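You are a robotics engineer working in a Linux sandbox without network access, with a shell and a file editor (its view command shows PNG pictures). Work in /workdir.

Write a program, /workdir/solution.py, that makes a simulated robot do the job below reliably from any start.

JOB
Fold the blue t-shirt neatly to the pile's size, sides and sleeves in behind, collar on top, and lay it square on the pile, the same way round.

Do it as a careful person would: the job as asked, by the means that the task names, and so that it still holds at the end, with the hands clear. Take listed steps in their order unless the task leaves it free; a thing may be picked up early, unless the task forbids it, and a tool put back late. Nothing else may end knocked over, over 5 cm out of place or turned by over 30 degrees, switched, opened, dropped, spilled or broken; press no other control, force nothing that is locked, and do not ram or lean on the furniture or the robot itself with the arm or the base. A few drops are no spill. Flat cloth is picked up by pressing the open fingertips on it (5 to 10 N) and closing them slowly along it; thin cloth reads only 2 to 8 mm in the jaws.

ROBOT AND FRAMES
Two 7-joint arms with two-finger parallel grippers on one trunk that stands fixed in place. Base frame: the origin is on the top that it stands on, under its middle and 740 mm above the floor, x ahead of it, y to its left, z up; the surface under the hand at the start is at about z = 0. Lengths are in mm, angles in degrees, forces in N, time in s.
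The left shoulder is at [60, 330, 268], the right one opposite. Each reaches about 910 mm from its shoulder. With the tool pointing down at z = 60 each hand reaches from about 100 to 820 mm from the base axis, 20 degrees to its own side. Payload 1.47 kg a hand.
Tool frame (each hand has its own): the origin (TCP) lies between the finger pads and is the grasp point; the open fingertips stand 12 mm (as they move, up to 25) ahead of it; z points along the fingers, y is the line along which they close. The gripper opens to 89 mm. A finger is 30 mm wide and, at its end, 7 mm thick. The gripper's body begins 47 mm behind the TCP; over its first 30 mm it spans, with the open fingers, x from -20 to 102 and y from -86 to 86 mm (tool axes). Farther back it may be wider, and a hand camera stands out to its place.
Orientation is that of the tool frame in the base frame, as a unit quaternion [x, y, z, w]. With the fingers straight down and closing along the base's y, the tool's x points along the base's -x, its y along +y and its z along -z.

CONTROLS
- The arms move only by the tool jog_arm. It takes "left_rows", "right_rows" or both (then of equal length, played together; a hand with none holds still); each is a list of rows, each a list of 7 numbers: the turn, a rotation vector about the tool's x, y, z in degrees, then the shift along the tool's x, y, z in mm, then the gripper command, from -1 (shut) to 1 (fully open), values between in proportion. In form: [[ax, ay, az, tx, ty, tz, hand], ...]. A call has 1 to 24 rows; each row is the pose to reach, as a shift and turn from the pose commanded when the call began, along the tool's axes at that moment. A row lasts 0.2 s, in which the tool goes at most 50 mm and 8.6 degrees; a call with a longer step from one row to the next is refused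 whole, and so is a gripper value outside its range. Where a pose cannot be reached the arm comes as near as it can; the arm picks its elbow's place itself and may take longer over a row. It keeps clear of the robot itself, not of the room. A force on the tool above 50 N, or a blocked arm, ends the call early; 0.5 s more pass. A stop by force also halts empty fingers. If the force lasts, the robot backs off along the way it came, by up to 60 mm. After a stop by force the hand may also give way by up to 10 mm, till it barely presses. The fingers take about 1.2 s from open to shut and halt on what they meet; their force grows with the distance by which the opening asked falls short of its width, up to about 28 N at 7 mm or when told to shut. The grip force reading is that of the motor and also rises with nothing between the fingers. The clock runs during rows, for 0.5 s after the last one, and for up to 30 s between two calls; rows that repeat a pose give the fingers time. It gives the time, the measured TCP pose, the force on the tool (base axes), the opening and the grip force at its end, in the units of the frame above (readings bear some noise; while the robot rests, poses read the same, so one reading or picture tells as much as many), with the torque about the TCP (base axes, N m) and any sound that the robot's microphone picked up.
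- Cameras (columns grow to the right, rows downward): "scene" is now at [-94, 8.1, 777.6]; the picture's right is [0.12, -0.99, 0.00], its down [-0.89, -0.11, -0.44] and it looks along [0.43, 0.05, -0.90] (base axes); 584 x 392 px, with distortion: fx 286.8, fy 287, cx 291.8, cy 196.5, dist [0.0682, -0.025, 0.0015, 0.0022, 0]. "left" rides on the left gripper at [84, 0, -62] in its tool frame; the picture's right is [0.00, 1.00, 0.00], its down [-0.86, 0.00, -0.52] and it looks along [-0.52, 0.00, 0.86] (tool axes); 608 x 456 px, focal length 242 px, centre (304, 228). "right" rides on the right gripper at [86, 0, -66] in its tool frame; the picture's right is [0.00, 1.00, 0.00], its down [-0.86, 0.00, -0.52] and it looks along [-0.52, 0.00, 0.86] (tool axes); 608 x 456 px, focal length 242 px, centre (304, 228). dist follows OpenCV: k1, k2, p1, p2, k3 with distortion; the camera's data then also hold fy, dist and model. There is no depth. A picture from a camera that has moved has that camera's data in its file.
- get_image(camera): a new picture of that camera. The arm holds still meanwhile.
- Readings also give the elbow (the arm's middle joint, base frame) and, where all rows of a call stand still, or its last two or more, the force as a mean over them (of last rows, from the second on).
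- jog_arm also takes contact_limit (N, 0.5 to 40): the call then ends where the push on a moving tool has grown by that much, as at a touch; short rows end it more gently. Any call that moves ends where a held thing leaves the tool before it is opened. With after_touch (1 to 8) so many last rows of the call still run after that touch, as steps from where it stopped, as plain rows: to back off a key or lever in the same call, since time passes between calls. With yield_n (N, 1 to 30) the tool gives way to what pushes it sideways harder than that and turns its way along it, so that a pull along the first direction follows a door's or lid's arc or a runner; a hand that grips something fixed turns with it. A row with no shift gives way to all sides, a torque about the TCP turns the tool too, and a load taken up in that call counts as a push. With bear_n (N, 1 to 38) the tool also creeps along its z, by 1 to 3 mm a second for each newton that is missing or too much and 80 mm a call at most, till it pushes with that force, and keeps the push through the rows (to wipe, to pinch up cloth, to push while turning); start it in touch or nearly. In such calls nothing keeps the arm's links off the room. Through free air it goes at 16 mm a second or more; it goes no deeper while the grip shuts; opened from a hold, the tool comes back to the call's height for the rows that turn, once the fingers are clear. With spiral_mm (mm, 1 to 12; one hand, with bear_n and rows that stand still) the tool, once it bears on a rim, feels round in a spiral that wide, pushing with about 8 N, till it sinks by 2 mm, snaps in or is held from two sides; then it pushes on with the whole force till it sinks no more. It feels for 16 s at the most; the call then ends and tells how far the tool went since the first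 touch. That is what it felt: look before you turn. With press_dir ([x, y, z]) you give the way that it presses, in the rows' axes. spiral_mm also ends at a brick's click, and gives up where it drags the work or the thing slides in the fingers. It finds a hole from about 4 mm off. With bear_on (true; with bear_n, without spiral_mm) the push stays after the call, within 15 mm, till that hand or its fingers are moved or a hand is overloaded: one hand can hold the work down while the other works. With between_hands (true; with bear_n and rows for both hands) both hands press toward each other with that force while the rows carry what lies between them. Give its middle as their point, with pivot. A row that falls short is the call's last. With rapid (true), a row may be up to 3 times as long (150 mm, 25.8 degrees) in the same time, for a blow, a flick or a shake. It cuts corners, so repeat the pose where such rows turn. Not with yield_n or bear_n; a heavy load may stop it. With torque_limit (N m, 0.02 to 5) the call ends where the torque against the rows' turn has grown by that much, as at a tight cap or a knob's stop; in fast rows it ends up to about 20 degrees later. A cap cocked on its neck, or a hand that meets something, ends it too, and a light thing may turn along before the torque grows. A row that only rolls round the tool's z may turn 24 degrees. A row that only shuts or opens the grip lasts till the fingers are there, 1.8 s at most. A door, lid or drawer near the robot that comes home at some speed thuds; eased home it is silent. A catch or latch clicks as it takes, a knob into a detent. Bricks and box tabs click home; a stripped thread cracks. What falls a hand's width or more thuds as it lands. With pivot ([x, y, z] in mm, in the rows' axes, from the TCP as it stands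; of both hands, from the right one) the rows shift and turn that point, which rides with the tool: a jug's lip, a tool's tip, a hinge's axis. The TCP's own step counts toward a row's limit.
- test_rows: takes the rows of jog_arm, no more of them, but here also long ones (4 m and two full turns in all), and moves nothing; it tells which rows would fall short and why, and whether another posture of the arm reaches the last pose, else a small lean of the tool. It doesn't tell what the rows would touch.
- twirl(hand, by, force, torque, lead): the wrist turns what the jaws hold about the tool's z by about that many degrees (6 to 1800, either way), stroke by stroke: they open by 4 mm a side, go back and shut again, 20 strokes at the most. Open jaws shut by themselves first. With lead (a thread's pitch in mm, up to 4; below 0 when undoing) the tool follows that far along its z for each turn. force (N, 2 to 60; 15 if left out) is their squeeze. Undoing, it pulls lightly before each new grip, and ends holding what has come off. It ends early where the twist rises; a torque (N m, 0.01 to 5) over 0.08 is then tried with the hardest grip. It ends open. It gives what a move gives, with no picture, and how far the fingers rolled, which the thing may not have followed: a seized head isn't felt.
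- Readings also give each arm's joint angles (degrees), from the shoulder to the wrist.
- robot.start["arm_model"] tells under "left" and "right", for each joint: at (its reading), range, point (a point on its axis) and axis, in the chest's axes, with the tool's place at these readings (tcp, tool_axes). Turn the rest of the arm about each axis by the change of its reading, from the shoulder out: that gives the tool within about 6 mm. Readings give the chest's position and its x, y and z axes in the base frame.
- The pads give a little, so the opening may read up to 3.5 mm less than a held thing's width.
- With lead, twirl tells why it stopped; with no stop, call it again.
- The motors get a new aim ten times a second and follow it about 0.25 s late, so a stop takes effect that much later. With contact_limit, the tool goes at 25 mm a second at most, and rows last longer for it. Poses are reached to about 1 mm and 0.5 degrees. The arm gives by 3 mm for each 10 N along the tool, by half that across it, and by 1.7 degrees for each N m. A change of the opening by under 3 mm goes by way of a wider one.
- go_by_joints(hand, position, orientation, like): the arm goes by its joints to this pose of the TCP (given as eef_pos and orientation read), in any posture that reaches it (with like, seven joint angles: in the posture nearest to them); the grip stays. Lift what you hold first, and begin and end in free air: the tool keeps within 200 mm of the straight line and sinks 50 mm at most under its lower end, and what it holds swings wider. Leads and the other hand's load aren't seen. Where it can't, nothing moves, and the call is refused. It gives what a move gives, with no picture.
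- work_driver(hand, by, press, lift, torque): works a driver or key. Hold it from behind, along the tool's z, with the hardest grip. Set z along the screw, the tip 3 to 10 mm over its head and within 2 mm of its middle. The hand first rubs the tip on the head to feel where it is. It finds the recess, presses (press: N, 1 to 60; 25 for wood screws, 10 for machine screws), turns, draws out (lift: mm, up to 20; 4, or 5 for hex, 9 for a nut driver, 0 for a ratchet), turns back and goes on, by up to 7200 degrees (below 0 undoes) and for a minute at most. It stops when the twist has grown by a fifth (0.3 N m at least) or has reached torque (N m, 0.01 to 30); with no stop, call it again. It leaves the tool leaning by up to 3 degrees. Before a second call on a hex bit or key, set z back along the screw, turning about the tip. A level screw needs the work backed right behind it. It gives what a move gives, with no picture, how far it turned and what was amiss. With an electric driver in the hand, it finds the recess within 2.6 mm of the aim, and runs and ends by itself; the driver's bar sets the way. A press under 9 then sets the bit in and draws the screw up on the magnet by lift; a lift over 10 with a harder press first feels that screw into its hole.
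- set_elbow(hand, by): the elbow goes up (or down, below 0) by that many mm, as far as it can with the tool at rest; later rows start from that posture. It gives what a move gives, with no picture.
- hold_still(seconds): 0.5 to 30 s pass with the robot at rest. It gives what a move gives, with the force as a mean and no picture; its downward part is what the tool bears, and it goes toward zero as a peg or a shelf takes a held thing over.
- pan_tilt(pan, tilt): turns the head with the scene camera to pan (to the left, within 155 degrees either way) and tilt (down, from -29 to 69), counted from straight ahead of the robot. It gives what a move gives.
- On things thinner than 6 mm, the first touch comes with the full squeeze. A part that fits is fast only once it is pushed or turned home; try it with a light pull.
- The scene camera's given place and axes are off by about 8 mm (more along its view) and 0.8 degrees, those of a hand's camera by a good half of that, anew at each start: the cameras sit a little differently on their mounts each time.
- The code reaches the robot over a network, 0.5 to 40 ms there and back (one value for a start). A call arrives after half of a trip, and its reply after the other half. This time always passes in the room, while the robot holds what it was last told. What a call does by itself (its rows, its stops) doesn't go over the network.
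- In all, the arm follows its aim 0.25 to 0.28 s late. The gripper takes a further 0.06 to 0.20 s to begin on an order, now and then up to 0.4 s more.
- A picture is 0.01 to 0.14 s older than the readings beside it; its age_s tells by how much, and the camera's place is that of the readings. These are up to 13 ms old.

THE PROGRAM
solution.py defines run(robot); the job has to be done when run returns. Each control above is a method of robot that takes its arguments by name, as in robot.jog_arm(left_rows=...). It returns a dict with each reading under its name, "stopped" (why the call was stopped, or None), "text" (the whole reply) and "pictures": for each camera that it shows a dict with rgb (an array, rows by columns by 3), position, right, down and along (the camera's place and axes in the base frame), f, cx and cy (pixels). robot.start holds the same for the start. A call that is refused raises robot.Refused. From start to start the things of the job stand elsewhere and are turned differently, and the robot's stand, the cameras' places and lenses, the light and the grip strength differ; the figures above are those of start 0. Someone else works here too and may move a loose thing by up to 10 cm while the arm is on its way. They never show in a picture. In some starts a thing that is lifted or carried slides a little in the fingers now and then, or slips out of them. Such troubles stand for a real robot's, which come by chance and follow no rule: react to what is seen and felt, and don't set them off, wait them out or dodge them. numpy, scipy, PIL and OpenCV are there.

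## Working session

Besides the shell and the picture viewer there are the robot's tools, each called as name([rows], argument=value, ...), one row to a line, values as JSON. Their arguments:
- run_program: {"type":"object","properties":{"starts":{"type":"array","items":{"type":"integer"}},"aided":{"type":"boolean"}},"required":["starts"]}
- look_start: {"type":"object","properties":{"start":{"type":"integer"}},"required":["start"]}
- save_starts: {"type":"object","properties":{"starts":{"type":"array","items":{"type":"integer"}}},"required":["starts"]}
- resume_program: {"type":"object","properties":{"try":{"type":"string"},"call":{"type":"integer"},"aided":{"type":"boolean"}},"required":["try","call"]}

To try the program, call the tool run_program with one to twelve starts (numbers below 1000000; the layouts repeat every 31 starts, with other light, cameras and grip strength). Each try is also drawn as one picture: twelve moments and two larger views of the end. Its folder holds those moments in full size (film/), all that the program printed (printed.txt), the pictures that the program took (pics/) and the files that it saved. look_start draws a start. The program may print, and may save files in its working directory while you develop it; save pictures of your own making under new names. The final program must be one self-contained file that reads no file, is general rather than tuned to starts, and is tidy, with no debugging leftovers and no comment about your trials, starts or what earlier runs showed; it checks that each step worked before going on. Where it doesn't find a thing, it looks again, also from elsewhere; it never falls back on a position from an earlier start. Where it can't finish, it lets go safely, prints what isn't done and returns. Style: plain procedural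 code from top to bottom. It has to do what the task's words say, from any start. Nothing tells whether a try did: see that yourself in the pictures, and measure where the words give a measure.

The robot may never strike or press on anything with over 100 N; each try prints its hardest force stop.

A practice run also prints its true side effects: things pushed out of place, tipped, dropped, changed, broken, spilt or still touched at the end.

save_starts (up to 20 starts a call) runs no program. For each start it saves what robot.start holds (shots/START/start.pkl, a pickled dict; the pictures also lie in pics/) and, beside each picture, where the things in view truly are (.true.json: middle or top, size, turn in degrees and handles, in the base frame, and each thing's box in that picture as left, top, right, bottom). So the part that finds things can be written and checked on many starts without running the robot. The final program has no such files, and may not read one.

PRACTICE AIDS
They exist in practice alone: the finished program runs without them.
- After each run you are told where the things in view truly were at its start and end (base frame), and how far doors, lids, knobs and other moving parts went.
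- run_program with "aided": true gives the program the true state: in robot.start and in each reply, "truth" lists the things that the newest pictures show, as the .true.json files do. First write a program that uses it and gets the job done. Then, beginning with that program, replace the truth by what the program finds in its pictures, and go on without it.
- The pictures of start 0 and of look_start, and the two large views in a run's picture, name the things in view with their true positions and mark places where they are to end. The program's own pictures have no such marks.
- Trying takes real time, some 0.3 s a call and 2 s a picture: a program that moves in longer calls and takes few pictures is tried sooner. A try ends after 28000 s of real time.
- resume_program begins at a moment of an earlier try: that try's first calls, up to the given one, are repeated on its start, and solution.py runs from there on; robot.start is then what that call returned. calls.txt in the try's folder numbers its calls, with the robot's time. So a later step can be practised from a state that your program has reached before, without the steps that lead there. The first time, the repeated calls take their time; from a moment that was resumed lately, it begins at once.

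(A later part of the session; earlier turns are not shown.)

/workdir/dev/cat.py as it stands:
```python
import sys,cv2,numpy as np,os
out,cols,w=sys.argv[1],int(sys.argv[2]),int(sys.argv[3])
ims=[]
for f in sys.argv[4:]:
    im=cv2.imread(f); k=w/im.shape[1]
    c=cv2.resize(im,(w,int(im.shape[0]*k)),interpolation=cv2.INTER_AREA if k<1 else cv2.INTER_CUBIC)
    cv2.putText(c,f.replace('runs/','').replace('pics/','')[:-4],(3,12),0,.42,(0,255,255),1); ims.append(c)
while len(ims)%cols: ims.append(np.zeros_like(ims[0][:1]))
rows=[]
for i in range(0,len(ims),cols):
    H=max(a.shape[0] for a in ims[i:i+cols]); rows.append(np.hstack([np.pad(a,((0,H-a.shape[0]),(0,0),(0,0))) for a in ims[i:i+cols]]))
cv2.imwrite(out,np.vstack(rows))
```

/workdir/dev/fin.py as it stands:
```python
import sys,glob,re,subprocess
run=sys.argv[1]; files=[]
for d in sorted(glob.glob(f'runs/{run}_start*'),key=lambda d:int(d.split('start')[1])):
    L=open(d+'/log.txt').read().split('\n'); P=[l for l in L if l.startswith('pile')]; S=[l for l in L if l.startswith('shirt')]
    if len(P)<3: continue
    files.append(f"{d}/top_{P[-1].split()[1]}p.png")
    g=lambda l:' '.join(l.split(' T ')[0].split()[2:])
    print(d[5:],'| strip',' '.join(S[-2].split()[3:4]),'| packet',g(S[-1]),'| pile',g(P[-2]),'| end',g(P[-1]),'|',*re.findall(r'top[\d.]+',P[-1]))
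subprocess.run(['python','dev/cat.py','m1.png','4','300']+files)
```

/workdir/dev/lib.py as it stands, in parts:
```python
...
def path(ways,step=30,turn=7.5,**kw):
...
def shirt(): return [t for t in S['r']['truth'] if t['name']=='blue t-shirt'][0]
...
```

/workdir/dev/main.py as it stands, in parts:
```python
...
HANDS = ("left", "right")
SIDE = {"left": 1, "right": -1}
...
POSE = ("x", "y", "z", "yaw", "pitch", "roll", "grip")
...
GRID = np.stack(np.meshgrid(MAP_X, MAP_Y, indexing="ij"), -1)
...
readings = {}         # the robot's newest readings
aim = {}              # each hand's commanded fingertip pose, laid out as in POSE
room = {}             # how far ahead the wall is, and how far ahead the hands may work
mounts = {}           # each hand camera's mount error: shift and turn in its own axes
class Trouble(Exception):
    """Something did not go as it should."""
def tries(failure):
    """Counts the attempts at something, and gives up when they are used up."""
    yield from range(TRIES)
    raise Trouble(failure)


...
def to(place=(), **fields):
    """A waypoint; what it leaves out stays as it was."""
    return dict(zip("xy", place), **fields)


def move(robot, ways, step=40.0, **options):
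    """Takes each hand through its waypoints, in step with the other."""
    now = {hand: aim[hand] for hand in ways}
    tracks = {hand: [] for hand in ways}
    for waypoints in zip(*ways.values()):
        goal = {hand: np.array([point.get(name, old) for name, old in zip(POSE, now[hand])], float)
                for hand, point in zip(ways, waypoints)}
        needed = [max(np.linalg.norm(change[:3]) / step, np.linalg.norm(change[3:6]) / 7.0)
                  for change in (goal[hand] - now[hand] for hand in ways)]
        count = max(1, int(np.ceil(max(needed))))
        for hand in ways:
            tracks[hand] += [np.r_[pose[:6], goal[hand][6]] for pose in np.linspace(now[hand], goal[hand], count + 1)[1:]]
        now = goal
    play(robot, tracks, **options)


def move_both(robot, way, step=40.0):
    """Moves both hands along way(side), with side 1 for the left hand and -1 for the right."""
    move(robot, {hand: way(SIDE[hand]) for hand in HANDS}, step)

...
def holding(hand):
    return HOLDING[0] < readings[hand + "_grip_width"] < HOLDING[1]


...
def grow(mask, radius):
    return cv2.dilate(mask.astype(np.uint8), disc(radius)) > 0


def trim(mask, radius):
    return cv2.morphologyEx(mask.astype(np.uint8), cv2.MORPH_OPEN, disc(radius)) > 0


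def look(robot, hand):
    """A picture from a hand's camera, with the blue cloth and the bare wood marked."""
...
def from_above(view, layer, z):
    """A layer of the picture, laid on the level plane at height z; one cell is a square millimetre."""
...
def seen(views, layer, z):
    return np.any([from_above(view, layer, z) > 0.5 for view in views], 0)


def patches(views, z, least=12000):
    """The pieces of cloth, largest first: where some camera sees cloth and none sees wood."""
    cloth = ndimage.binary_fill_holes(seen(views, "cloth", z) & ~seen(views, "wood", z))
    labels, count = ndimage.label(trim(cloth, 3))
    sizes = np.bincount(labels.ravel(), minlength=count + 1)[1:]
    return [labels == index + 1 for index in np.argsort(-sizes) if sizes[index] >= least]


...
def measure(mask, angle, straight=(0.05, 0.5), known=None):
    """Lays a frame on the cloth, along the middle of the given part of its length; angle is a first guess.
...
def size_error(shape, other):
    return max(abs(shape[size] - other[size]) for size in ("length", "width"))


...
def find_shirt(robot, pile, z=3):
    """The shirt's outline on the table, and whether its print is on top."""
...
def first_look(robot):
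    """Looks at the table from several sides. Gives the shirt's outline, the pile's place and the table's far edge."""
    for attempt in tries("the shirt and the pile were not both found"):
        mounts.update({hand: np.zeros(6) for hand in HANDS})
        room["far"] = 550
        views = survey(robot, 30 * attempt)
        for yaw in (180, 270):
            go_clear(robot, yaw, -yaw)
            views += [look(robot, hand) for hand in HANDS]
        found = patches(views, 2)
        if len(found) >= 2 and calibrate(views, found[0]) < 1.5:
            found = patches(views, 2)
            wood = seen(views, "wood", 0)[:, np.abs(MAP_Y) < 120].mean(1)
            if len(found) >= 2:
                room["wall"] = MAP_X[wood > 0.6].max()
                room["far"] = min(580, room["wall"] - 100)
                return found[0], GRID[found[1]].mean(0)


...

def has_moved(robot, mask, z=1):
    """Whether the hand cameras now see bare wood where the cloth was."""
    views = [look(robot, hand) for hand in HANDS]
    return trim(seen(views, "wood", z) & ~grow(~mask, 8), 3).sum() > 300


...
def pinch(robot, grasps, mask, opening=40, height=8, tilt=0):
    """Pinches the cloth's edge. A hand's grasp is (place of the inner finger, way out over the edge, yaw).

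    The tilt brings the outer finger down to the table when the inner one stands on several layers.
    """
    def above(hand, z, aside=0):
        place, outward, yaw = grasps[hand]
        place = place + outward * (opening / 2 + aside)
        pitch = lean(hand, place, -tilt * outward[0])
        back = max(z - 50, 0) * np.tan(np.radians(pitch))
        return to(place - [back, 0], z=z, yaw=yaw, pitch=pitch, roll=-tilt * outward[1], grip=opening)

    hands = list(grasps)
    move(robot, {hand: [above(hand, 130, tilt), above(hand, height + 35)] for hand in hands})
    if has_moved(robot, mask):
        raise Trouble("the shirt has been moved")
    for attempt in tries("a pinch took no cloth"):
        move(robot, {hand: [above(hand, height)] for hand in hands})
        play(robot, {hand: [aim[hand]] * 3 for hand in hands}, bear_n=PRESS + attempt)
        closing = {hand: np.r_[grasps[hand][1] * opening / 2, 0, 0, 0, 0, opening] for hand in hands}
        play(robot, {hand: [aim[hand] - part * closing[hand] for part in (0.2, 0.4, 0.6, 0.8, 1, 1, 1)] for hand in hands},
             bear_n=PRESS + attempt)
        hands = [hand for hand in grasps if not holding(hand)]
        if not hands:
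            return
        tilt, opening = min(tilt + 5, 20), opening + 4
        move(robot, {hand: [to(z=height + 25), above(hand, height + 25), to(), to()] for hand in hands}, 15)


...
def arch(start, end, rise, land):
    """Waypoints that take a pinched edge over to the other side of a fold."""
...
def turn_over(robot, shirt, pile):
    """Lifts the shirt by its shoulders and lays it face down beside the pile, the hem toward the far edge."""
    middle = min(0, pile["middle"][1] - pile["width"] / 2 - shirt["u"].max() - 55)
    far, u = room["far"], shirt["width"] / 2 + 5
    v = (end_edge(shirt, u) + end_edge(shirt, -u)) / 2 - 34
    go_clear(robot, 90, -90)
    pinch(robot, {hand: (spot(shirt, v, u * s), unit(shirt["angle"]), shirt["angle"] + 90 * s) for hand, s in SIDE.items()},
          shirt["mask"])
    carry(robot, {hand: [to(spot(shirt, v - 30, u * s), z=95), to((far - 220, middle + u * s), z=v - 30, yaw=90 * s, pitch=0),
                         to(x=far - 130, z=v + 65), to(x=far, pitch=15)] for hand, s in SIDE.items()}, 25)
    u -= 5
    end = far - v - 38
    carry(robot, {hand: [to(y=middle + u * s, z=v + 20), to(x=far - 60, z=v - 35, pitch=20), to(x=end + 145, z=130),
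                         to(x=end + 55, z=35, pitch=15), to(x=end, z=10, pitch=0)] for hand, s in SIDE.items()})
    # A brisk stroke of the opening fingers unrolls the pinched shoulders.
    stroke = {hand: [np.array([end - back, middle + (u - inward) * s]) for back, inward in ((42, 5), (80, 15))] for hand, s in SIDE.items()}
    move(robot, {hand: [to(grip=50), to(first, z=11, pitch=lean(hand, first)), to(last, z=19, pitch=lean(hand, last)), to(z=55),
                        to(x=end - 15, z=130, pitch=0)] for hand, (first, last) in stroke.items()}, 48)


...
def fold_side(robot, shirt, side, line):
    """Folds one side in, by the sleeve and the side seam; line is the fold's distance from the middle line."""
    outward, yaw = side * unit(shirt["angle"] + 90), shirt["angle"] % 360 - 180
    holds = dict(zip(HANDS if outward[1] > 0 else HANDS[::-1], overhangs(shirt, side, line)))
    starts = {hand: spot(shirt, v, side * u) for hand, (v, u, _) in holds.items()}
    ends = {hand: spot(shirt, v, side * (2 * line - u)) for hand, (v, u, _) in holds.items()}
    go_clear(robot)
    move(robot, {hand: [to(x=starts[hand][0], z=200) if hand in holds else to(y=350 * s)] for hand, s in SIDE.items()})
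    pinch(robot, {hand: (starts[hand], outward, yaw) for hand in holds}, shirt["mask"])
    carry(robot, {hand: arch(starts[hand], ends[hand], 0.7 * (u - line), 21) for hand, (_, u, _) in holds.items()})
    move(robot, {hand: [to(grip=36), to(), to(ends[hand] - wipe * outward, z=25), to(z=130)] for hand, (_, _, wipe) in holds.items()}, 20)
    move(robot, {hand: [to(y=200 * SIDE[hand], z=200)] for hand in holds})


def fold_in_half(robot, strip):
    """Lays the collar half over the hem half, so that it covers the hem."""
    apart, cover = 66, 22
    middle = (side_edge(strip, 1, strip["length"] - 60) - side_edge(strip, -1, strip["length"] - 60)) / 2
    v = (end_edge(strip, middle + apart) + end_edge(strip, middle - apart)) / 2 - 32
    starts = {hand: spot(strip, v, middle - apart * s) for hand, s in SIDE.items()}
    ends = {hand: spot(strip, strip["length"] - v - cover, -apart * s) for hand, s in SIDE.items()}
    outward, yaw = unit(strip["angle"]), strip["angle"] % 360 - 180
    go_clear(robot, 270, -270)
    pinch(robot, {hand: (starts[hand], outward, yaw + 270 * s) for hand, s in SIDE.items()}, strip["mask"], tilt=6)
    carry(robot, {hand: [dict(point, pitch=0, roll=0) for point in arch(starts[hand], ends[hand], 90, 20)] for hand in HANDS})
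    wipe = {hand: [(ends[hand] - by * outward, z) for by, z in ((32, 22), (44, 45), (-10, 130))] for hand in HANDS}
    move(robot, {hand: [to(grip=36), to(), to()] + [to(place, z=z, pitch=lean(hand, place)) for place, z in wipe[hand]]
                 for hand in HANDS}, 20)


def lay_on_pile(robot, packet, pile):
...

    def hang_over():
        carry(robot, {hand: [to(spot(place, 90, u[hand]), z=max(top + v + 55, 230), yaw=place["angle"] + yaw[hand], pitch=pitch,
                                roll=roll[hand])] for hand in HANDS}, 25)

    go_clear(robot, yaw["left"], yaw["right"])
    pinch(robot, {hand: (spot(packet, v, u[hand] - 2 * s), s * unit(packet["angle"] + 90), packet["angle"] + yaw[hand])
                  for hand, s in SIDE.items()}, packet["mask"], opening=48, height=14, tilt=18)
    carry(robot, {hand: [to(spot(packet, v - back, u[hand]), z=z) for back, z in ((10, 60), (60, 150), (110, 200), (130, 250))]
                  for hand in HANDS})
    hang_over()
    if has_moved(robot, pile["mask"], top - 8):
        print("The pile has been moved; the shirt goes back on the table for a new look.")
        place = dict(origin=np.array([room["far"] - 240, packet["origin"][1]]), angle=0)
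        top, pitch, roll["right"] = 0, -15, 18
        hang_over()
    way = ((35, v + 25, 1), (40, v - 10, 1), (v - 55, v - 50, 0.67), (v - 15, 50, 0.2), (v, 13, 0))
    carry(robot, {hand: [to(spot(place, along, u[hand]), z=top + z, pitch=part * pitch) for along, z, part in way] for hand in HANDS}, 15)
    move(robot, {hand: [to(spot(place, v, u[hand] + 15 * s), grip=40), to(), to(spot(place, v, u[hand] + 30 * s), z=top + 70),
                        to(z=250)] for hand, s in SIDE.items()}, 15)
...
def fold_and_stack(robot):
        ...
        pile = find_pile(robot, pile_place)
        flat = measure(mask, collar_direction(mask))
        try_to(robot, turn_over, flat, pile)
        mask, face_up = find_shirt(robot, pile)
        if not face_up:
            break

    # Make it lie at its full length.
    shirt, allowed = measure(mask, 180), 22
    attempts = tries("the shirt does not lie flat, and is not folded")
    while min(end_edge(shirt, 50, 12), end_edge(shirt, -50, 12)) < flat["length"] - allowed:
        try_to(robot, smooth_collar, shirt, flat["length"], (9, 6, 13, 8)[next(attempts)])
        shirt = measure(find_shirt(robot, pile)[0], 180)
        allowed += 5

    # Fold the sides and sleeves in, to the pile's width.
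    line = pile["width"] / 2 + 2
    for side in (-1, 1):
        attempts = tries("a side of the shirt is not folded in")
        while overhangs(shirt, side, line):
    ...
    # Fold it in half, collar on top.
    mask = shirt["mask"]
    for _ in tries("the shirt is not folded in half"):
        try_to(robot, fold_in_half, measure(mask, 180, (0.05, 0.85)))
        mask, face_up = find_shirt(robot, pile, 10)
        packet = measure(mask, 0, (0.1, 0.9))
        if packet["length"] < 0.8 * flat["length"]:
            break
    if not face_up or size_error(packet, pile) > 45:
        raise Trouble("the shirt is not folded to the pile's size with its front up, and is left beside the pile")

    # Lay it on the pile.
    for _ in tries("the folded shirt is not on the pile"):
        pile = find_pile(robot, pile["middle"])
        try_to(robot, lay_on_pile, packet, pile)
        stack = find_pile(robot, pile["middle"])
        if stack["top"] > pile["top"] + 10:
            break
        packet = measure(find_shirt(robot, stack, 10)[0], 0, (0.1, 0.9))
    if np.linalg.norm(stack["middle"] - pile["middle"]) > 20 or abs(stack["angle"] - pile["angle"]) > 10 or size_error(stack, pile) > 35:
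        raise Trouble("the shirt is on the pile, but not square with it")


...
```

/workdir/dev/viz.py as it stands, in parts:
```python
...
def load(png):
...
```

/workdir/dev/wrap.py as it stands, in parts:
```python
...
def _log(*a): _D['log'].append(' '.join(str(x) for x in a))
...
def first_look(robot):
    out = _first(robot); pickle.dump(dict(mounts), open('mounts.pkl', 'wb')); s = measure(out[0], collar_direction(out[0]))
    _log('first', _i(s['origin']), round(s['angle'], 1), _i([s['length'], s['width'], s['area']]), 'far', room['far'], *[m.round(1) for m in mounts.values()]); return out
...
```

View /workdir/m1.png

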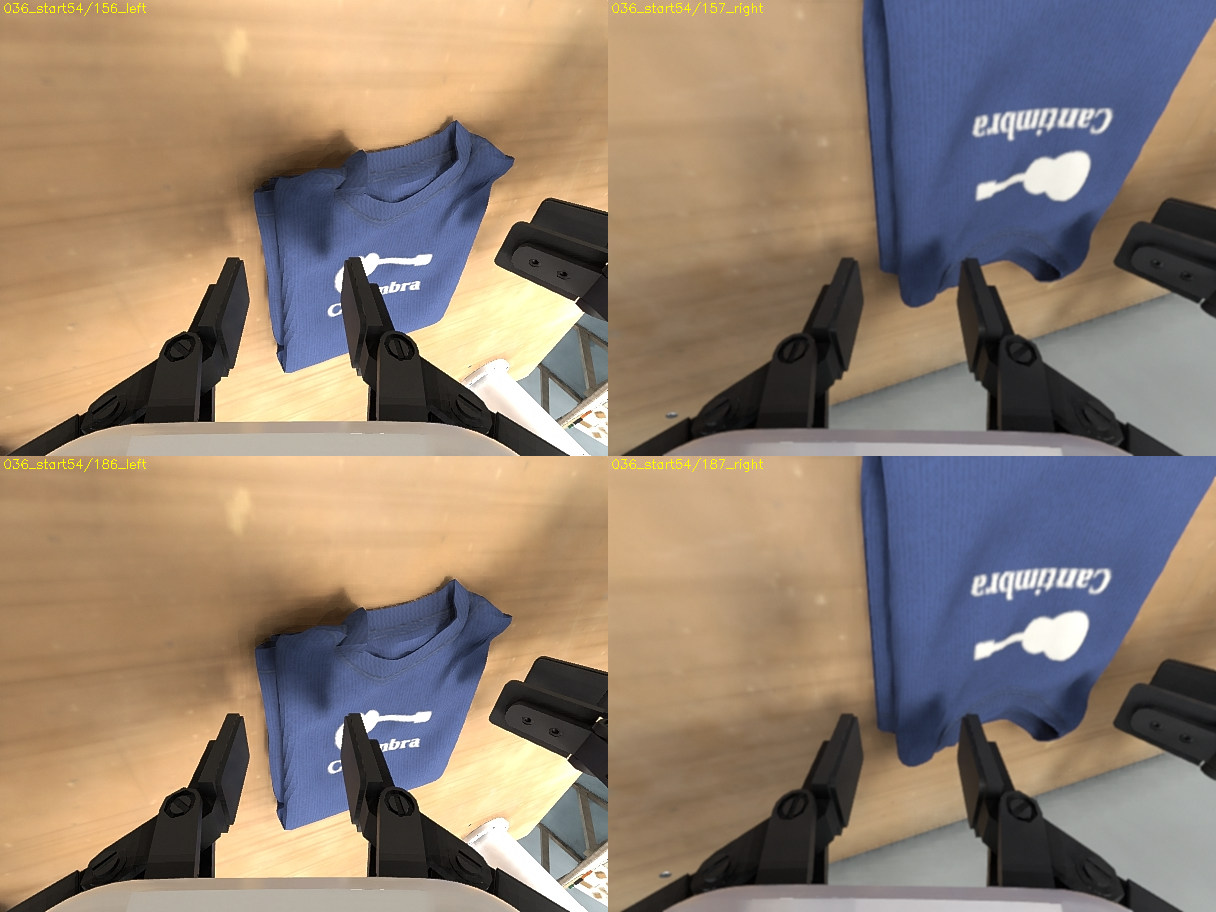

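```bash
cd /workdir && cat > dev/t9.py <<'EOF'
import sys, json, pickle
sys.path.insert(0,'dev')
from main import *
import main
from PIL import Image
d='runs/036_start54/'
mounts.update(pickle.load(open(d+'mounts.pkl','rb')))
class R:
    def __init__(s,n): s.n=n
    def get_image(s,camera):
        j=json.load(open(d+f'pics/{s.n}_{camera}.json'))
        j={k:(np.array(v) if isinstance(v,list) else v) for k,v in j.items()}
        j['rgb']=np.array(Image.open(d+f'pics/{s.n}_{camera}.png').convert('RGB'))
        return dict(pictures={camera:j})
readings.update(left_grip_width=89,right_grip_width=89)
sv=[look(R(141),'left'),look(R(142),'right')]
mask=patches(sv,10)[0]
for m in patches(sv,10): print(m.sum(),GRID[m].mean(0))
mask=[m for m in patches(sv,10) if abs(GRID[m].mean(0)[1])<100][0]
readings.update(left_grip_width=48,right_grip_width=48)
out=[]
for n,h in ((156,'left'),(157,'right')):
    v=look(R(n),h)
    w=seen([v],'wood',1)
    print(h,[trim(w&~grow(~mask,k),3).sum() for k in (8,10,12,14)])
    im=np.dstack([from_above(dict(v,c=v['rgb'][...,k]),'c',1) for k in (2,1,0)]).astype(np.uint8)
    im[w&~grow(~mask,8)]=(0,0,255); im[mask&grow(~mask,1)]=(0,255,0)
    out.append(cv2.resize(im[330:620,300:600][::-1,::-1],None,fx=1.6,fy=1.6))
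cv2.imwrite('m1.png',np.hstack(out))
EOF
python dev/t9.py
```

```text
39016 [279.1785934  397.99266967]
31966 [463.21622974  -8.14299568]
left [np.int64(327), np.int64(213), np.int64(53), np.int64(0)]
right [np.int64(0), np.int64(0), np.int64(0), np.int64(0)]
```

View /workdir/m1.png

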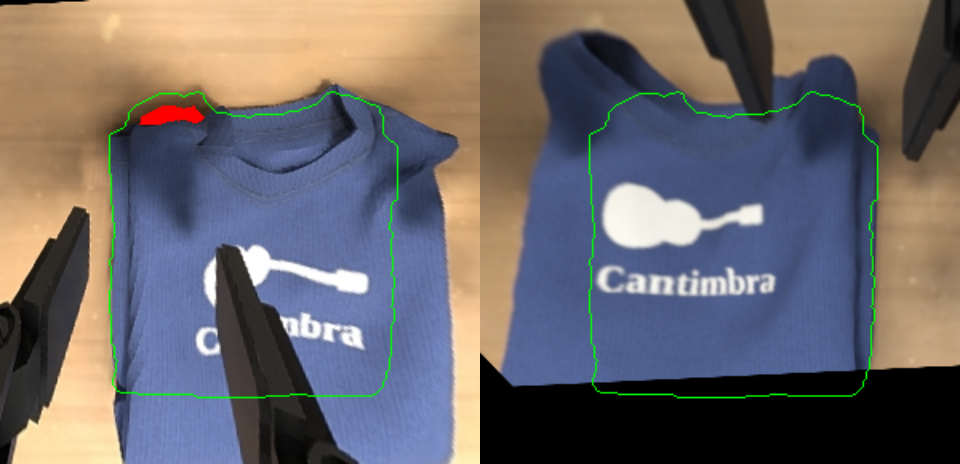

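```bash
cd /workdir && cat > dev/t10.py <<'EOF'
import sys, json, glob
sys.path.insert(0,'dev')
from main import *
from PIL import Image
readings.update(left_grip_width=40,right_grip_width=40)
class R:
    def __init__(s,p): s.p=p
    def get_image(s,camera):
        j=json.load(open(s.p[:-4]+'.json'))
        j={k:(np.array(v) if isinstance(v,list) else v) for k,v in j.items()}
        j['rgb']=np.array(Image.open(s.p).convert('RGB'))
        return dict(pictures={camera:j})
res=[]
for p in sorted(glob.glob('runs/03[3-6]_*/pics/*_left.png')+glob.glob('runs/03[3-6]_*/pics/*_right.png')):
    h=p[:-4].split('_')[-1]
    v=look(R(p),h)
    holes=ndimage.binary_fill_holes(v['cloth'])&~v['cloth']
    n=(holes&v['wood']).sum()
    if n>20: res.append((n,holes.sum(),p))
print(len(res)); 
for r in sorted(res)[::-1][:12]: print(r)
EOF
time python dev/t10.py
```

```text
0
real	0m43.707s
user	0m39.718s
sys	0m0.790s
```

```bash
cd /workdir && python - <<'EOF'
s=open('dev/main.py').read()
s=s.replace('''def has_moved(robot, mask, z=1):
    """Whether the hand cameras now see bare wood where the cloth was."""
    views = [look(robot, hand) for hand in HANDS]
    return trim(seen(views, "wood", z) & ~grow(~mask, 8), 3).sum() > 300
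''','''def has_moved(robot, mask, z, margin):
    """Whether the hand cameras now see bare wood where the cloth was, more than the margin inside its outline."""
    views = [look(robot, hand) for hand in HANDS]
    return trim(seen(views, "wood", z) & ~grow(~mask, margin), 3).sum() > 300
''')
s=s.replace('if has_moved(robot, mask):','if has_moved(robot, mask, 1, height + 2):')
s=s.replace('if has_moved(robot, pile["mask"], top - 8):','if has_moved(robot, pile["mask"], top - 8, 10):')
open('dev/main.py','w').write(s)
EOF
cat > dev/fault.py <<'EOF'

# ---- fault injection (development only)
F = dict(kind=None, done=False)
def variant(i):
    F['kind'] = {0: 'pile', 1: 'slip_side', 2: 'slip_half', 3: 'slip_lay', 4: 'slip_flip_early', 5: 'one_hand'}.get(i)
    _log('fault', F['kind'])
_hm, _carry, _fs, _oh = has_moved, carry, fold_side, overhangs
import inspect
def has_moved(robot, mask, z, margin):
    out = _hm(robot, mask, z, margin)
    if F['kind'] == 'pile' and z > 5 and not F['done']:
        F['done'] = True; return True
    return out
def carry(robot, ways, step=20.0):
    caller = inspect.stack()[1].function
    want = dict(slip_side='fold_side', slip_half='fold_in_half', slip_lay='lay_on_pile', slip_flip_early='turn_over', one_hand='fold_side').get(F['kind'])
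    if caller == want and not F['done']:
        F['done'] = True
        k = {'slip_side': 4, 'slip_half': 3, 'slip_lay': 1, 'slip_flip_early': 1, 'one_hand': 1}[F['kind']]
        hand = 'left' if F['kind'] == 'one_hand' else 'right'
        ways = {h: [dict(p, grip=25) if (h == hand and n >= k) else p for n, p in enumerate(w)] for h, w in ways.items()}
    return _carry(robot, ways, step)
EOF
cat dev/main.py dev/wrap.py dev/fault.py > solution.py && python -c "import ast;ast.parse(open('solution.py').read())"
```

```text
(no output)
```

run_program(starts=[0,1,2,3,4,5], aided=true)

```text
start 0: the program ran to its end; ended at 321 s after 172 calls; force stops 0; side effects: none; picture: runs/037_start0/film.png
truly, at the start (base frame, mm): blue t-shirt middle [307.0, -30.0, 2.0], its own corners (two of the hem, then the upper outer ends) [[95.0, 112.0, 2.0], [109.0, -189.0, 2.0], [418.0, -255.0, 3.0], [398.0, 205.0, 3.0]], the middle of its top edge [487.0, -22.0, 2.0], 100% lying open; folded blue t-shirt middle [287.0, 383.0, 51.0], turned -90.0 degrees; folded blue t-shirt middle [282.0, 384.0, 30.0], turned -89.0 degrees; folded blue t-shirt middle [288.0, 378.0, 10.0], turned -91.0 degrees
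truly, at the end (base frame, mm): blue t-shirt middle [267.0, 383.0, 76.0], its own corners (two of the hem, then the upper outer ends) [[339.0, 424.0, 70.0], [327.0, 348.0, 70.0], [288.0, 415.0, 66.0], [283.0, 353.0, 85.0]], the middle of its top edge [366.0, 392.0, 72.0], 27% lying open; folded blue t-shirt middle [288.0, 381.0, 51.0], turned -90.0 degrees; folded blue t-shirt middle [282.0, 382.0, 30.0], turned -89.0 degrees; folded blue t-shirt middle [289.0, 376.0, 10.0], turned -92.0 degrees
The pile has been moved; the shirt goes back on the table for a new look.
The shirt is folded and lies on the pile.

start 1: the program ran to its end; ended at 281 s after 149 calls; force stops 0; side effects: none; picture: runs/037_start1/film.png
truly, at the start (base frame, mm): blue t-shirt middle [316.0, -35.0, 2.0], its own corners (two of the hem, then the upper outer ends) [[94.0, 89.0, 2.0], [131.0, -210.0, 3.0], [444.0, -251.0, 3.0], [387.0, 205.0, 3.0]], the middle of its top edge [495.0, -13.0, 2.0], 100% lying open; folded blue t-shirt middle [287.0, 383.0, 51.0], turned -90.0 degrees; folded blue t-shirt middle [282.0, 384.0, 30.0], turned -89.0 degrees; folded blue t-shirt middle [288.0, 378.0, 10.0], turned -91.0 degrees
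truly, at the end (base frame, mm): blue t-shirt middle [277.0, 382.0, 73.0], its own corners (two of the hem, then the upper outer ends) [[365.0, 471.0, 70.0], [343.0, 334.0, 69.0], [299.0, 397.0, 65.0], [281.0, 351.0, 71.0]], the middle of its top edge [373.0, 382.0, 71.0], 30% lying open; folded blue t-shirt middle [287.0, 383.0, 51.0], turned -90.0 degrees; folded blue t-shirt middle [282.0, 384.0, 30.0], turned -89.0 degrees; folded blue t-shirt middle [288.0, 378.0, 10.0], turned -91.0 degrees
Trouble in fold_side: the cloth slipped out of a hand
The shirt is folded and lies on the pile.

start 2: the program ran to its end; ended at 351 s after 180 calls; force stops 0; side effects: none; picture: runs/037_start2/film.png
truly, at the start (base frame, mm): blue t-shirt middle [260.0, -2.0, 2.0], its own corners (two of the hem, then the upper outer ends) [[52.0, 145.0, 2.0], [58.0, -156.0, 2.0], [365.0, -230.0, 3.0], [357.0, 230.0, 3.0]], the middle of its top edge [440.0, 1.0, 2.0], 100% lying open; folded blue t-shirt middle [287.0, 383.0, 51.0], turned -90.0 degrees; folded blue t-shirt middle [282.0, 384.0, 30.0], turned -89.0 degrees; folded blue t-shirt middle [288.0, 378.0, 10.0], turned -91.0 degrees
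truly, at the end (base frame, mm): blue t-shirt middle [268.0, 388.0, 75.0], its own corners (two of the hem, then the upper outer ends) [[368.0, 452.0, 68.0], [371.0, 294.0, 69.0], [211.0, 402.0, 76.0], [276.0, 365.0, 71.0]], the middle of its top edge [341.0, 389.0, 66.0], 30% lying open; folded blue t-shirt middle [287.0, 383.0, 51.0], turned -90.0 degrees; folded blue t-shirt middle [282.0, 384.0, 30.0], turned -89.0 degrees; folded blue t-shirt middle [288.0, 378.0, 10.0], turned -91.0 degrees
Trouble in fold_in_half: the cloth slipped out of a hand
The shirt is folded and lies on the pile.

start 3: the program ran to its end; ended at 357 s after 181 calls; force stops 0; side effects: none; picture: runs/037_start3/film.png
truly, at the start (base frame, mm): blue t-shirt middle [328.0, -22.0, 2.0], its own corners (two of the hem, then the upper outer ends) [[153.0, 163.0, 2.0], [99.0, -133.0, 2.0], [385.0, -266.0, 3.0], [469.0, 186.0, 3.0]], the middle of its top edge [505.0, -54.0, 2.0], 100% lying open; folded blue t-shirt middle [287.0, 383.0, 51.0], turned -90.0 degrees; folded blue t-shirt middle [282.0, 384.0, 30.0], turned -89.0 degrees; folded blue t-shirt middle [288.0, 378.0, 10.0], turned -91.0 degrees
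truly, at the end (base frame, mm): blue t-shirt middle [277.0, 382.0, 84.0], its own corners (two of the hem, then the upper outer ends) [[325.0, 383.0, 77.0], [333.0, 458.0, 63.0], [286.0, 349.0, 62.0], [268.0, 357.0, 68.0]], the middle of its top edge [343.0, 315.0, 80.0], 19% lying open; folded blue t-shirt middle [287.0, 383.0, 51.0], turned -90.0 degrees; folded blue t-shirt middle [282.0, 384.0, 30.0], turned -89.0 degrees; folded blue t-shirt middle [288.0, 378.0, 10.0], turned -91.0 degrees
Trouble in lay_on_pile: the cloth slipped out of a hand
The shirt is folded and lies on the pile.

start 4: the program ran to its end; ended at 132 s after 68 calls; force stops 0; side effects: none; picture: runs/037_start4/film.png
truly, at the start (base frame, mm): blue t-shirt middle [254.0, -27.0, 2.0], its own corners (two of the hem, then the upper outer ends) [[35.0, 103.0, 2.0], [65.0, -196.0, 2.0], [377.0, -246.0, 3.0], [332.0, 212.0, 3.0]], the middle of its top edge [433.0, -9.0, 2.0], 100% lying open; folded blue t-shirt middle [287.0, 383.0, 51.0], turned -90.0 degrees; folded blue t-shirt middle [282.0, 384.0, 30.0], turned -89.0 degrees; folded blue t-shirt middle [288.0, 378.0, 10.0], turned -91.0 degrees
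truly, at the end (base frame, mm): blue t-shirt middle [563.0, 125.0, 20.0], its own corners (two of the hem, then the upper outer ends) [[603.0, 192.0, 2.0], [459.0, 92.0, 4.0], [637.0, 125.0, 1.0], [574.0, 211.0, 28.0]], the middle of its top edge [620.0, 159.0, 30.0], 22% lying open; folded blue t-shirt middle [287.0, 383.0, 51.0], turned -90.0 degrees; folded blue t-shirt middle [282.0, 384.0, 30.0], turned -89.0 degrees; folded blue t-shirt middle [288.0, 378.0, 10.0], turned -91.0 degrees
Trouble in turn_over: the cloth slipped out of a hand
Not done: the left hand fell short of its aim

start 5: the program ran to its end; ended at 313 s after 171 calls; force stops 0; side effects: none; picture: runs/037_start5/film.png
truly, at the start (base frame, mm): blue t-shirt middle [323.0, -63.0, 2.0], its own corners (two of the hem, then the upper outer ends) [[100.0, 60.0, 2.0], [139.0, -239.0, 3.0], [452.0, -279.0, 3.0], [394.0, 178.0, 3.0]], the middle of its top edge [501.0, -41.0, 2.0], 100% lying open; folded blue t-shirt middle [287.0, 383.0, 51.0], turned -90.0 degrees; folded blue t-shirt middle [282.0, 384.0, 30.0], turned -89.0 degrees; folded blue t-shirt middle [288.0, 378.0, 10.0], turned -91.0 degrees
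truly, at the end (base frame, mm): blue t-shirt middle [277.0, 383.0, 75.0], its own corners (two of the hem, then the upper outer ends) [[351.0, 460.0, 72.0], [353.0, 354.0, 69.0], [285.0, 420.0, 69.0], [264.0, 361.0, 75.0]], the middle of its top edge [371.0, 395.0, 64.0], 29% lying open; folded blue t-shirt middle [287.0, 383.0, 51.0], turned -90.0 degrees; folded blue t-shirt middle [282.0, 384.0, 30.0], turned -89.0 degrees; folded blue t-shirt middle [288.0, 378.0, 10.0], turned -91.0 degrees
Trouble in fold_side: the cloth slipped out of a hand
Not done: the shirt is on the pile, but not square with it
```

```bash
cd /workdir && for k in 0 1 2 3 4 5; do echo == $k; cut -c1-120 runs/037_start$k/log.txt | grep -v '^pinch'; done; python dev/fin.py 037
```

```text
== 0
fault pile
first [102,-38] 2.3 [395,297,126533] far 580 [  2.3  -1.7 -13.4  -0.    0.1  -0.1] [-1.7  0.3 -5.2  0.4 -0.2 -0.2]
pile 0 [284,383] 0.7 [190,174,56] T own[[95,112,2],[109,-189,2],[418,-255,3],[398,205,3]] neck[487,-22,2] top9.0 cor[[39
shirt 1 [347,-1] [453,387] 89.7 area 120160 white False T own[[540,144,2],[536,-152,3],[232,-221,11],[245,219,12]] neck[
shirt 2 [349,-68] [391,318] 0.4 area 94350 white False T own[[537,47,11],[536,-152,4],[233,-221,11],[252,-34,20]] neck[1
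shirt 3 [349,1] [183,390] 89.4 area 67009 white False T own[[538,49,11],[531,-45,18],[240,36,18],[251,-34,13]] neck[166,
shirt 4 [472,-2] [203,189] 0.0 area 34009 white True T own[[536,48,9],[527,-47,8],[495,33,5],[479,-35,11]] neck[562,4,2]
pile 5 [285,383] 0.7 [191,174,54] T own[[536,48,9],[527,-47,8],[495,33,5],[479,-35,11]] neck[562,4,2] top35.0 cor[[550,7
pile 6 [285,384] 0.0 [192,173,54] T own[[506,52,10],[501,-39,8],[462,36,6],[454,-30,20]] neck[536,14,4] top43.0 cor[[517
shirt 7 [451,4] [188,184] 4.5 area 30639 white True T own[[506,52,10],[501,-39,8],[462,36,6],[454,-30,20]] neck[536,14,4
pile 8 [285,384] 0.7 [191,174,54] T own[[506,52,10],[501,-39,8],[462,36,6],[454,-30,20]] neck[536,14,4] top43.0 cor[[517
pile 9 [279,386] 3.5 [187,181,92] T own[[339,424,70],[327,348,70],[288,415,66],[283,353,85]] neck[366,392,72] top102.0 c
end [400,199,260,0,0,0,89] [23,-22,-2,130,-1,73,-158] [400,-200,260,0,0,0,89] [22,-22,-1,129,-1,73,-159]
== 1
fault slip_side
first [112,-60] 6.9 [397,297,127012] far 580 [ 1.1  4.1 -2.4 -0.1 -0.3  0.3] [-3.9  0.6  2.4  0.4 -0.   0.3]
pile 0 [286,384] 0.0 [190,173,58] T own[[94,89,2],[131,-210,3],[444,-251,3],[387,205,3]] neck[495,-13,2] top9.0 cor[[387
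shirt 1 [372,-1] [448,337] 90.0 area 109287 white False T own[[538,149,2],[536,-148,2],[234,-217,11],[247,217,8]] neck[2
shirt 2 [348,-3] [448,386] 89.0 area 119181 white False T own[[537,149,2],[535,-147,2],[233,-217,11],[247,217,8]] neck[1
shirt 3 [356,-61] [398,313] 4.3 area 94621 white False T own[[541,88,8],[536,-146,2],[236,-219,11],[261,-26,26]] neck[17
shirt 4 [352,10] [199,387] 88.7 area 67827 white False T own[[544,85,9],[534,-43,12],[241,37,22],[261,-26,16]] neck[171,
shirt 5 [467,10] [207,188] 90.0 area 34588 white True T own[[544,93,16],[529,-41,9],[487,24,5],[467,-22,9]] neck[552,10,
pile 6 [286,384] 0.0 [190,173,56] T own[[544,93,16],[529,-41,9],[487,24,5],[467,-22,9]] neck[552,10,6] top36.0 cor[[541,
pile 7 [284,387] 0.7 [191,198,82] T own[[365,471,70],[343,334,69],[299,397,65],[281,351,71]] neck[373,382,71] top98.0 co
end [400,201,260,0,0,0,89] [23,-22,-2,130,-1,73,-158] [400,-200,260,0,0,0,89] [23,-22,-2,129,-1,73,-159]
== 2
fault slip_half
first [53,-6] 1.1 [398,298,127975] far 580 [-2.1  0.7  5.1  0.5  0.1 -0.3] [ 0.6 -0.4  0.5 -0.   0.  -0. ]
pile 0 [286,384] 0.0 [192,173,56] T own[[52,145,2],[58,-156,2],[365,-230,3],[357,230,3]] neck[440,1,2] top9.0 cor[[357,2
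shirt 1 [358,3] [365,455] 0.4 area 113091 white False T own[[532,158,2],[537,-136,11],[244,-216,11],[231,221,12]] neck[2
STOP jog_arm .0, 1.0]] head pan, tilt: [-1.0, 66.1] stopped in row 5 (right hand): the force on the tool changed by as m
shirt 2 [353,3] [363,449] 0.2 area 108524 white False T own[[533,154,2],[533,-110,10],[251,-214,11],[239,219,12]] neck[2
STOP jog_arm .0, 1.0]] head pan, tilt: [-1.0, 66.1] stopped in row 4 (right hand): the force on the tool changed by as m
shirt 3 [352,2] [366,444] 0.5 area 106929 white False T own[[529,126,16],[533,-111,10],[251,-213,13],[248,216,12]] neck[
shirt 4 [346,3] [378,446] 0.7 area 112832 white False T own[[529,128,17],[533,-111,10],[251,-213,13],[247,217,12]] neck[
shirt 5 [351,-57] [383,317] 3.3 area 91567 white False T own[[532,70,12],[534,-112,10],[251,-213,13],[256,-23,22]] neck[
shirt 6 [347,4] [380,196] 2.1 area 69073 white False T own[[532,70,13],[522,-46,22],[251,35,18],[256,-25,12]] neck[169,2
shirt 7 [453,11] [210,184] 85.4 area 35530 white True T own[[541,73,11],[527,-63,22],[392,33,15],[449,-8,13]] neck[514,1
pile 8 [286,383] 0.0 [191,173,56] T own[[541,73,11],[527,-63,22],[392,33,15],[449,-8,13]] neck[514,16,6] top46.0 cor[[38
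pile 9 [283,383] -2.4 [186,199,86] T own[[368,452,68],[371,294,69],[211,402,76],[276,365,71]] neck[341,389,66] top106.0 
end [400,199,260,0,0,0,89] [23,-22,-2,129,-1,73,-158] [400,-200,259,0,0,0,89] [24,-22,-2,129,-1,73,-158]
== 3
fault slip_lay
first [127,15] -10.5 [398,297,127738] far 580 [-0.9 -0.6  1.3  0.3 -0.2 -0.6] [ 2.7  0.7 -3.7 -0.4 -0.  -0. ]
pile 0 [287,384] 0.0 [192,174,56] T own[[153,163,2],[99,-133,2],[385,-266,3],[469,186,3]] neck[505,-54,2] top9.0 cor[[15
shirt 1 [373,-3] [448,344] 89.3 area 111928 white False T own[[538,149,2],[537,-146,4],[242,-216,12],[243,219,8]] neck[2
shirt 2 [350,-1] [450,388] 90.0 area 119998 white False T own[[538,148,2],[537,-146,3],[242,-217,12],[244,219,8]] neck[1
shirt 3 [354,-66] [394,311] 2.7 area 92626 white False T own[[535,55,13],[537,-146,2],[242,-217,12],[258,-34,24]] neck[1
shirt 4 [352,-3] [390,192] 0.0 area 68480 white False T own[[536,54,13],[536,-58,13],[246,24,19],[257,-35,17]] neck[170,
shirt 5 [472,-4] [199,201] 0.0 area 35432 white True T own[[537,53,9],[535,-60,8],[478,21,5],[476,-34,9]] neck[556,8,4] 
pile 6 [287,384] 0.0 [192,174,56] T own[[537,53,9],[535,-60,8],[478,21,5],[476,-34,9]] neck[556,8,4] top42.0 cor[[537,97
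STOP jog_arm 0.0, 1.0]] head pan, tilt: [4.7, 63.9] stopped in row 12 (left hand): the force on the tool changed by as m
pile 7 [287,384] 0.0 [192,174,56] T own[[400,54,20],[421,122,2],[403,79,1],[363,36,18]] neck[421,-1,17] top74.0 cor[[419
shirt 8 [361,65] [156,167] 8.3 area 20559 white True T own[[400,54,20],[421,122,2],[403,79,1],[363,36,18]] neck[421,-1,1
pile 9 [287,383] 0.7 [192,174,56] T own[[400,54,20],[421,122,2],[403,79,1],[363,36,18]] neck[421,-1,17] top74.0 cor[[419
pile 10 [288,390] 0.0 [165,167,104] T own[[325,383,77],[333,458,63],[286,349,62],[268,357,68]] neck[343,315,80] top126.0
end [400,201,260,0,0,0,89] [23,-22,-2,130,-1,73,-158] [400,-200,260,0,0,0,89] [23,-22,-2,129,-1,73,-158]
== 4
fault slip_flip_early
first [48,-48] 5.7 [397,297,126524] far 580 [ 4.4  3.1  0.4  0.3 -0.3 -0.5] [ 0.1  2.2 -0.9 -0.5  0.3 -0. ]
pile 0 [286,384] 0.0 [191,175,54] T own[[35,103,2],[65,-196,2],[377,-246,3],[332,212,3]] neck[433,-9,2] top9.0 cor[[332,
shirt 1 [573,127] [192,175] 52.2 area 25094 white True T own[[603,192,2],[459,92,4],[637,125,1],[574,211,28]] neck[620,1
first [369,308] 133.4 [257,170,38298] far 580 [ 4.4 -0.5  2.1  0.2 -0.9  1.8] [ 2.9  8.1 -1.1  0.1 -0.2  0.5]
end [400,199,260,0,0,0,89] [23,-22,-2,129,0,73,-159] [400,-200,261,0,0,0,89] [24,-22,-3,130,-2,73,-158]
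== 5
fault one_hand
first [120,-90] 7.3 [397,298,127471] far 580 [ 4.1  2.2 -0.3  0.2  0.1  0.1] [ 0.6  3.9 11.4  0.6  0.6  0.4]
pile 0 [286,384] 0.0 [192,174,56] T own[[100,60,2],[139,-239,3],[452,-279,3],[394,178,3]] neck[501,-41,2] top9.0 cor[[39
shirt 1 [370,2] [449,351] 90.0 area 112830 white False T own[[538,149,2],[537,-146,5],[242,-217,3],[241,219,11]] neck[24
shirt 2 [350,2] [449,389] 90.0 area 120254 white False T own[[538,149,2],[537,-146,5],[242,-217,3],[241,219,11]] neck[16
shirt 3 [351,22] [409,423] 16.4 area 111929 white False T own[[536,79,15],[537,-144,7],[245,-218,3],[271,212,13]] neck[1
shirt 4 [357,-59] [396,316] 4.4 area 93930 white False T own[[535,70,23],[537,-144,7],[245,-218,3],[277,-20,22]] neck[17
shirt 5 [353,8] [393,184] 0.3 area 66391 white False T own[[538,74,21],[533,-31,16],[253,35,19],[277,-20,16]] neck[172,4
shirt 6 [468,20] [194,210] 2.0 area 35164 white True T own[[541,80,9],[536,-30,9],[479,43,5],[454,-15,9]] neck[553,16,4]
pile 7 [286,384] 0.0 [192,174,56] T own[[541,80,9],[536,-30,9],[479,43,5],[454,-15,9]] neck[553,16,4] top37.0 cor[[538,9
pile 8 [288,394] 10.5 [190,209,86] T own[[351,460,72],[353,354,69],[285,420,69],[264,361,75]] neck[371,395,64] top101.0 
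end [400,201,260,0,0,0,89] [23,-22,-2,130,-1,72,-159] [400,-200,260,0,0,0,89] [28,-22,-6,129,-2,73,-157]
037_start0 | strip [203,189] | packet [451,4] [188,184] 4.5 area 30639 white True | pile [285,384] 0.7 [191,174,54] | end [279,386] 3.5 [187,181,92] | top102.0
037_start1 | strip [199,387] | packet [467,10] [207,188] 90.0 area 34588 white True | pile [286,384] 0.0 [190,173,56] | end [284,387] 0.7 [191,198,82] | top98.0
037_start2 | strip [380,196] | packet [453,11] [210,184] 85.4 area 35530 white True | pile [286,383] 0.0 [191,173,56] | end [283,383] -2.4 [186,199,86] | top106.0
037_start3 | strip [199,201] | packet [361,65] [156,167] 8.3 area 20559 white True | pile [287,383] 0.7 [192,174,56] | end [288,390] 0.0 [165,167,104] | top126.0
037_start5 | strip [393,184] | packet [468,20] [194,210] 2.0 area 35164 white True | pile [286,384] 0.0 [192,174,56] | end [288,394] 10.5 [190,209,86] | top101.0
```

View /workdir/m1.png

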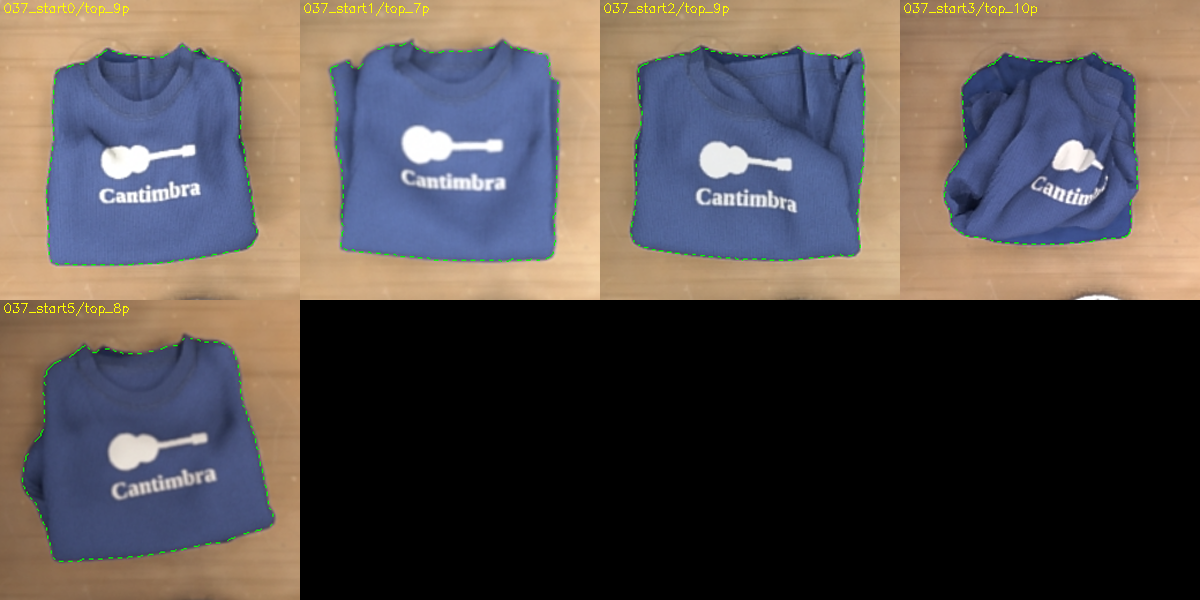

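```bash
cd /workdir && cp dev/main.py dev/main_v5.py && python - <<'EOF'
s=open('dev/main.py').read()
def rep(a,b):
    global s
    assert s.count(a)==1,(s.count(a),a)
    s=s.replace(a,b)

rep('''def move(robot, ways, step=40.0, **options):
    """Takes each hand through its waypoints, in step with the other."""
    now =''','''def plan(ways, step):
    """The poses, one a row, that take each hand through its waypoints in step with the other."""
    now =''')
rep('''        now = goal
    play(robot, tracks, **options)
''','''        now = goal
    return tracks


def move(robot, ways, step=40.0, **options):
    play(robot, plan(ways, step), **options)
''')
rep('''def carry(robot, ways, step=20.0):
    move(robot, ways, step)
    if not all(holding(hand) for hand in ways):
        raise Trouble("the cloth slipped out of a hand")
''','''def carry(robot, ways, step=20.0, lay_back=False):
    """Moves the hands with the cloth. With lay_back they return the way they came if that fails."""
    tracks = {hand: [aim[hand]] + track for hand, track in plan(ways, step).items()}
    try:
        play(robot, {hand: track[1:] for hand, track in tracks.items()})
        if not all(holding(hand) for hand in ways):
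            raise Trouble("the cloth slipped out of a hand")
    except Trouble:
        if lay_back:
            row = np.argmin(sum(np.linalg.norm((np.array(track) - aim[hand])[:, :3], axis=1) for hand, track in tracks.items()))
            move(robot, {hand: [dict(zip(POSE, pose)) for pose in track[row::-1]] for hand, track in tracks.items()})
        raise
''')
rep('''                         to(x=far - 130, z=v + 65), to(x=far, pitch=15)] for hand, s in SIDE.items()}, 25)''',
    '''                         to(x=far - 130, z=v + 65), to(x=far, pitch=15)] for hand, s in SIDE.items()}, 25, lay_back=True)''')
rep('''for hand, (_, u, _) in holds.items()})
    move(robot, {hand: [to(grip=36)''','''for hand, (_, u, _) in holds.items()}, lay_back=True)
    move(robot, {hand: [to(grip=36)''')
rep('''arch(starts[hand], ends[hand], 90, 20)] for hand in HANDS})''','''arch(starts[hand], ends[hand], 90, 20)] for hand in HANDS},
          lay_back=True)''')
rep('''(110, 200), (130, 250))]
                  for hand in HANDS})''','''(110, 200), (130, 250))]
                  for hand in HANDS}, lay_back=True)''')
rep('''tries("the shirt and the pile were not both found")''','''tries("no spread-out shirt with a pile beside it was found")''')
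rep('''            if len(found) >= 2:
                room["wall"]''','''            if len(found) >= 2 and found[0].sum() > 2 * found[1].sum():
                room["wall"]''')
rep('''    shirt, allowed = measure(mask, 180), 22
''','''    shirt, allowed = measure(mask, 180), 22
    if shirt["area"] < 0.7 * flat["area"]:
        raise Trouble("the shirt lies crumpled, and is not folded")
''')
rep('''    if not face_up or size_error(packet, pile) > 45:
        raise Trouble("the shirt is not folded to the pile's size with its front up, and is left beside the pile")

    # Lay it on the pile.
    for _ in tries("the folded shirt is not on the pile"):
''','''
    # Lay it on the pile.
    for _ in tries("the folded shirt is not on the pile"):
        if not face_up or size_error(packet, pile) > 45 or packet["area"] < 0.8 * pile["mask"].sum():
            raise Trouble("the shirt is not folded to the pile's size with its front up, and is left beside the pile")
''')
rep('''        packet = measure(find_shirt(robot, stack, 10)[0], 0, (0.1, 0.9))
''','''        mask, face_up = find_shirt(robot, stack, 10)
        packet = measure(mask, 0, (0.1, 0.9))
''')
open('dev/main.py','w').write(s)
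EOF
cat > dev/fault.py <<'EOF'

# ---- fault injection (development only)
F = dict(kind=None, done=False)
KIND = {0: ('fold_side', 'left', 7), 1: ('fold_side', 'right', 9), 2: ('fold_in_half', 'right', 9), 3: ('lay_on_pile', 'right', 4), 4: ('turn_over', 'right', 6), 5: ('fold_in_half', 'left', 4)}
def variant(i):
    F['kind'] = KIND.get(i); _log('fault', F['kind'])
_play = play
import inspect
def play(robot, tracks, **o):
    st = inspect.stack()
    if F['kind'] and not F['done'] and st[1].function == 'carry' and st[2].function == F['kind'][0]:
        F['done'] = True
        _, hand, k = F['kind']
        _play(robot, {h: t[:k] for h, t in tracks.items()})
        _play(robot, {hand: [np.r_[aim[hand][:6], 30]] * 4})
        _play(robot, {hand: [np.r_[aim[hand][:2], aim[hand][2] + 25, aim[hand][3:6], 30]] * 2})
        raise Trouble('injected slip')
    return _play(robot, tracks, **o)
EOF
cat dev/main.py dev/wrap.py dev/fault.py > solution.py && python -c "import ast;ast.parse(open('solution.py').read())"
```

```text
(no output)
```

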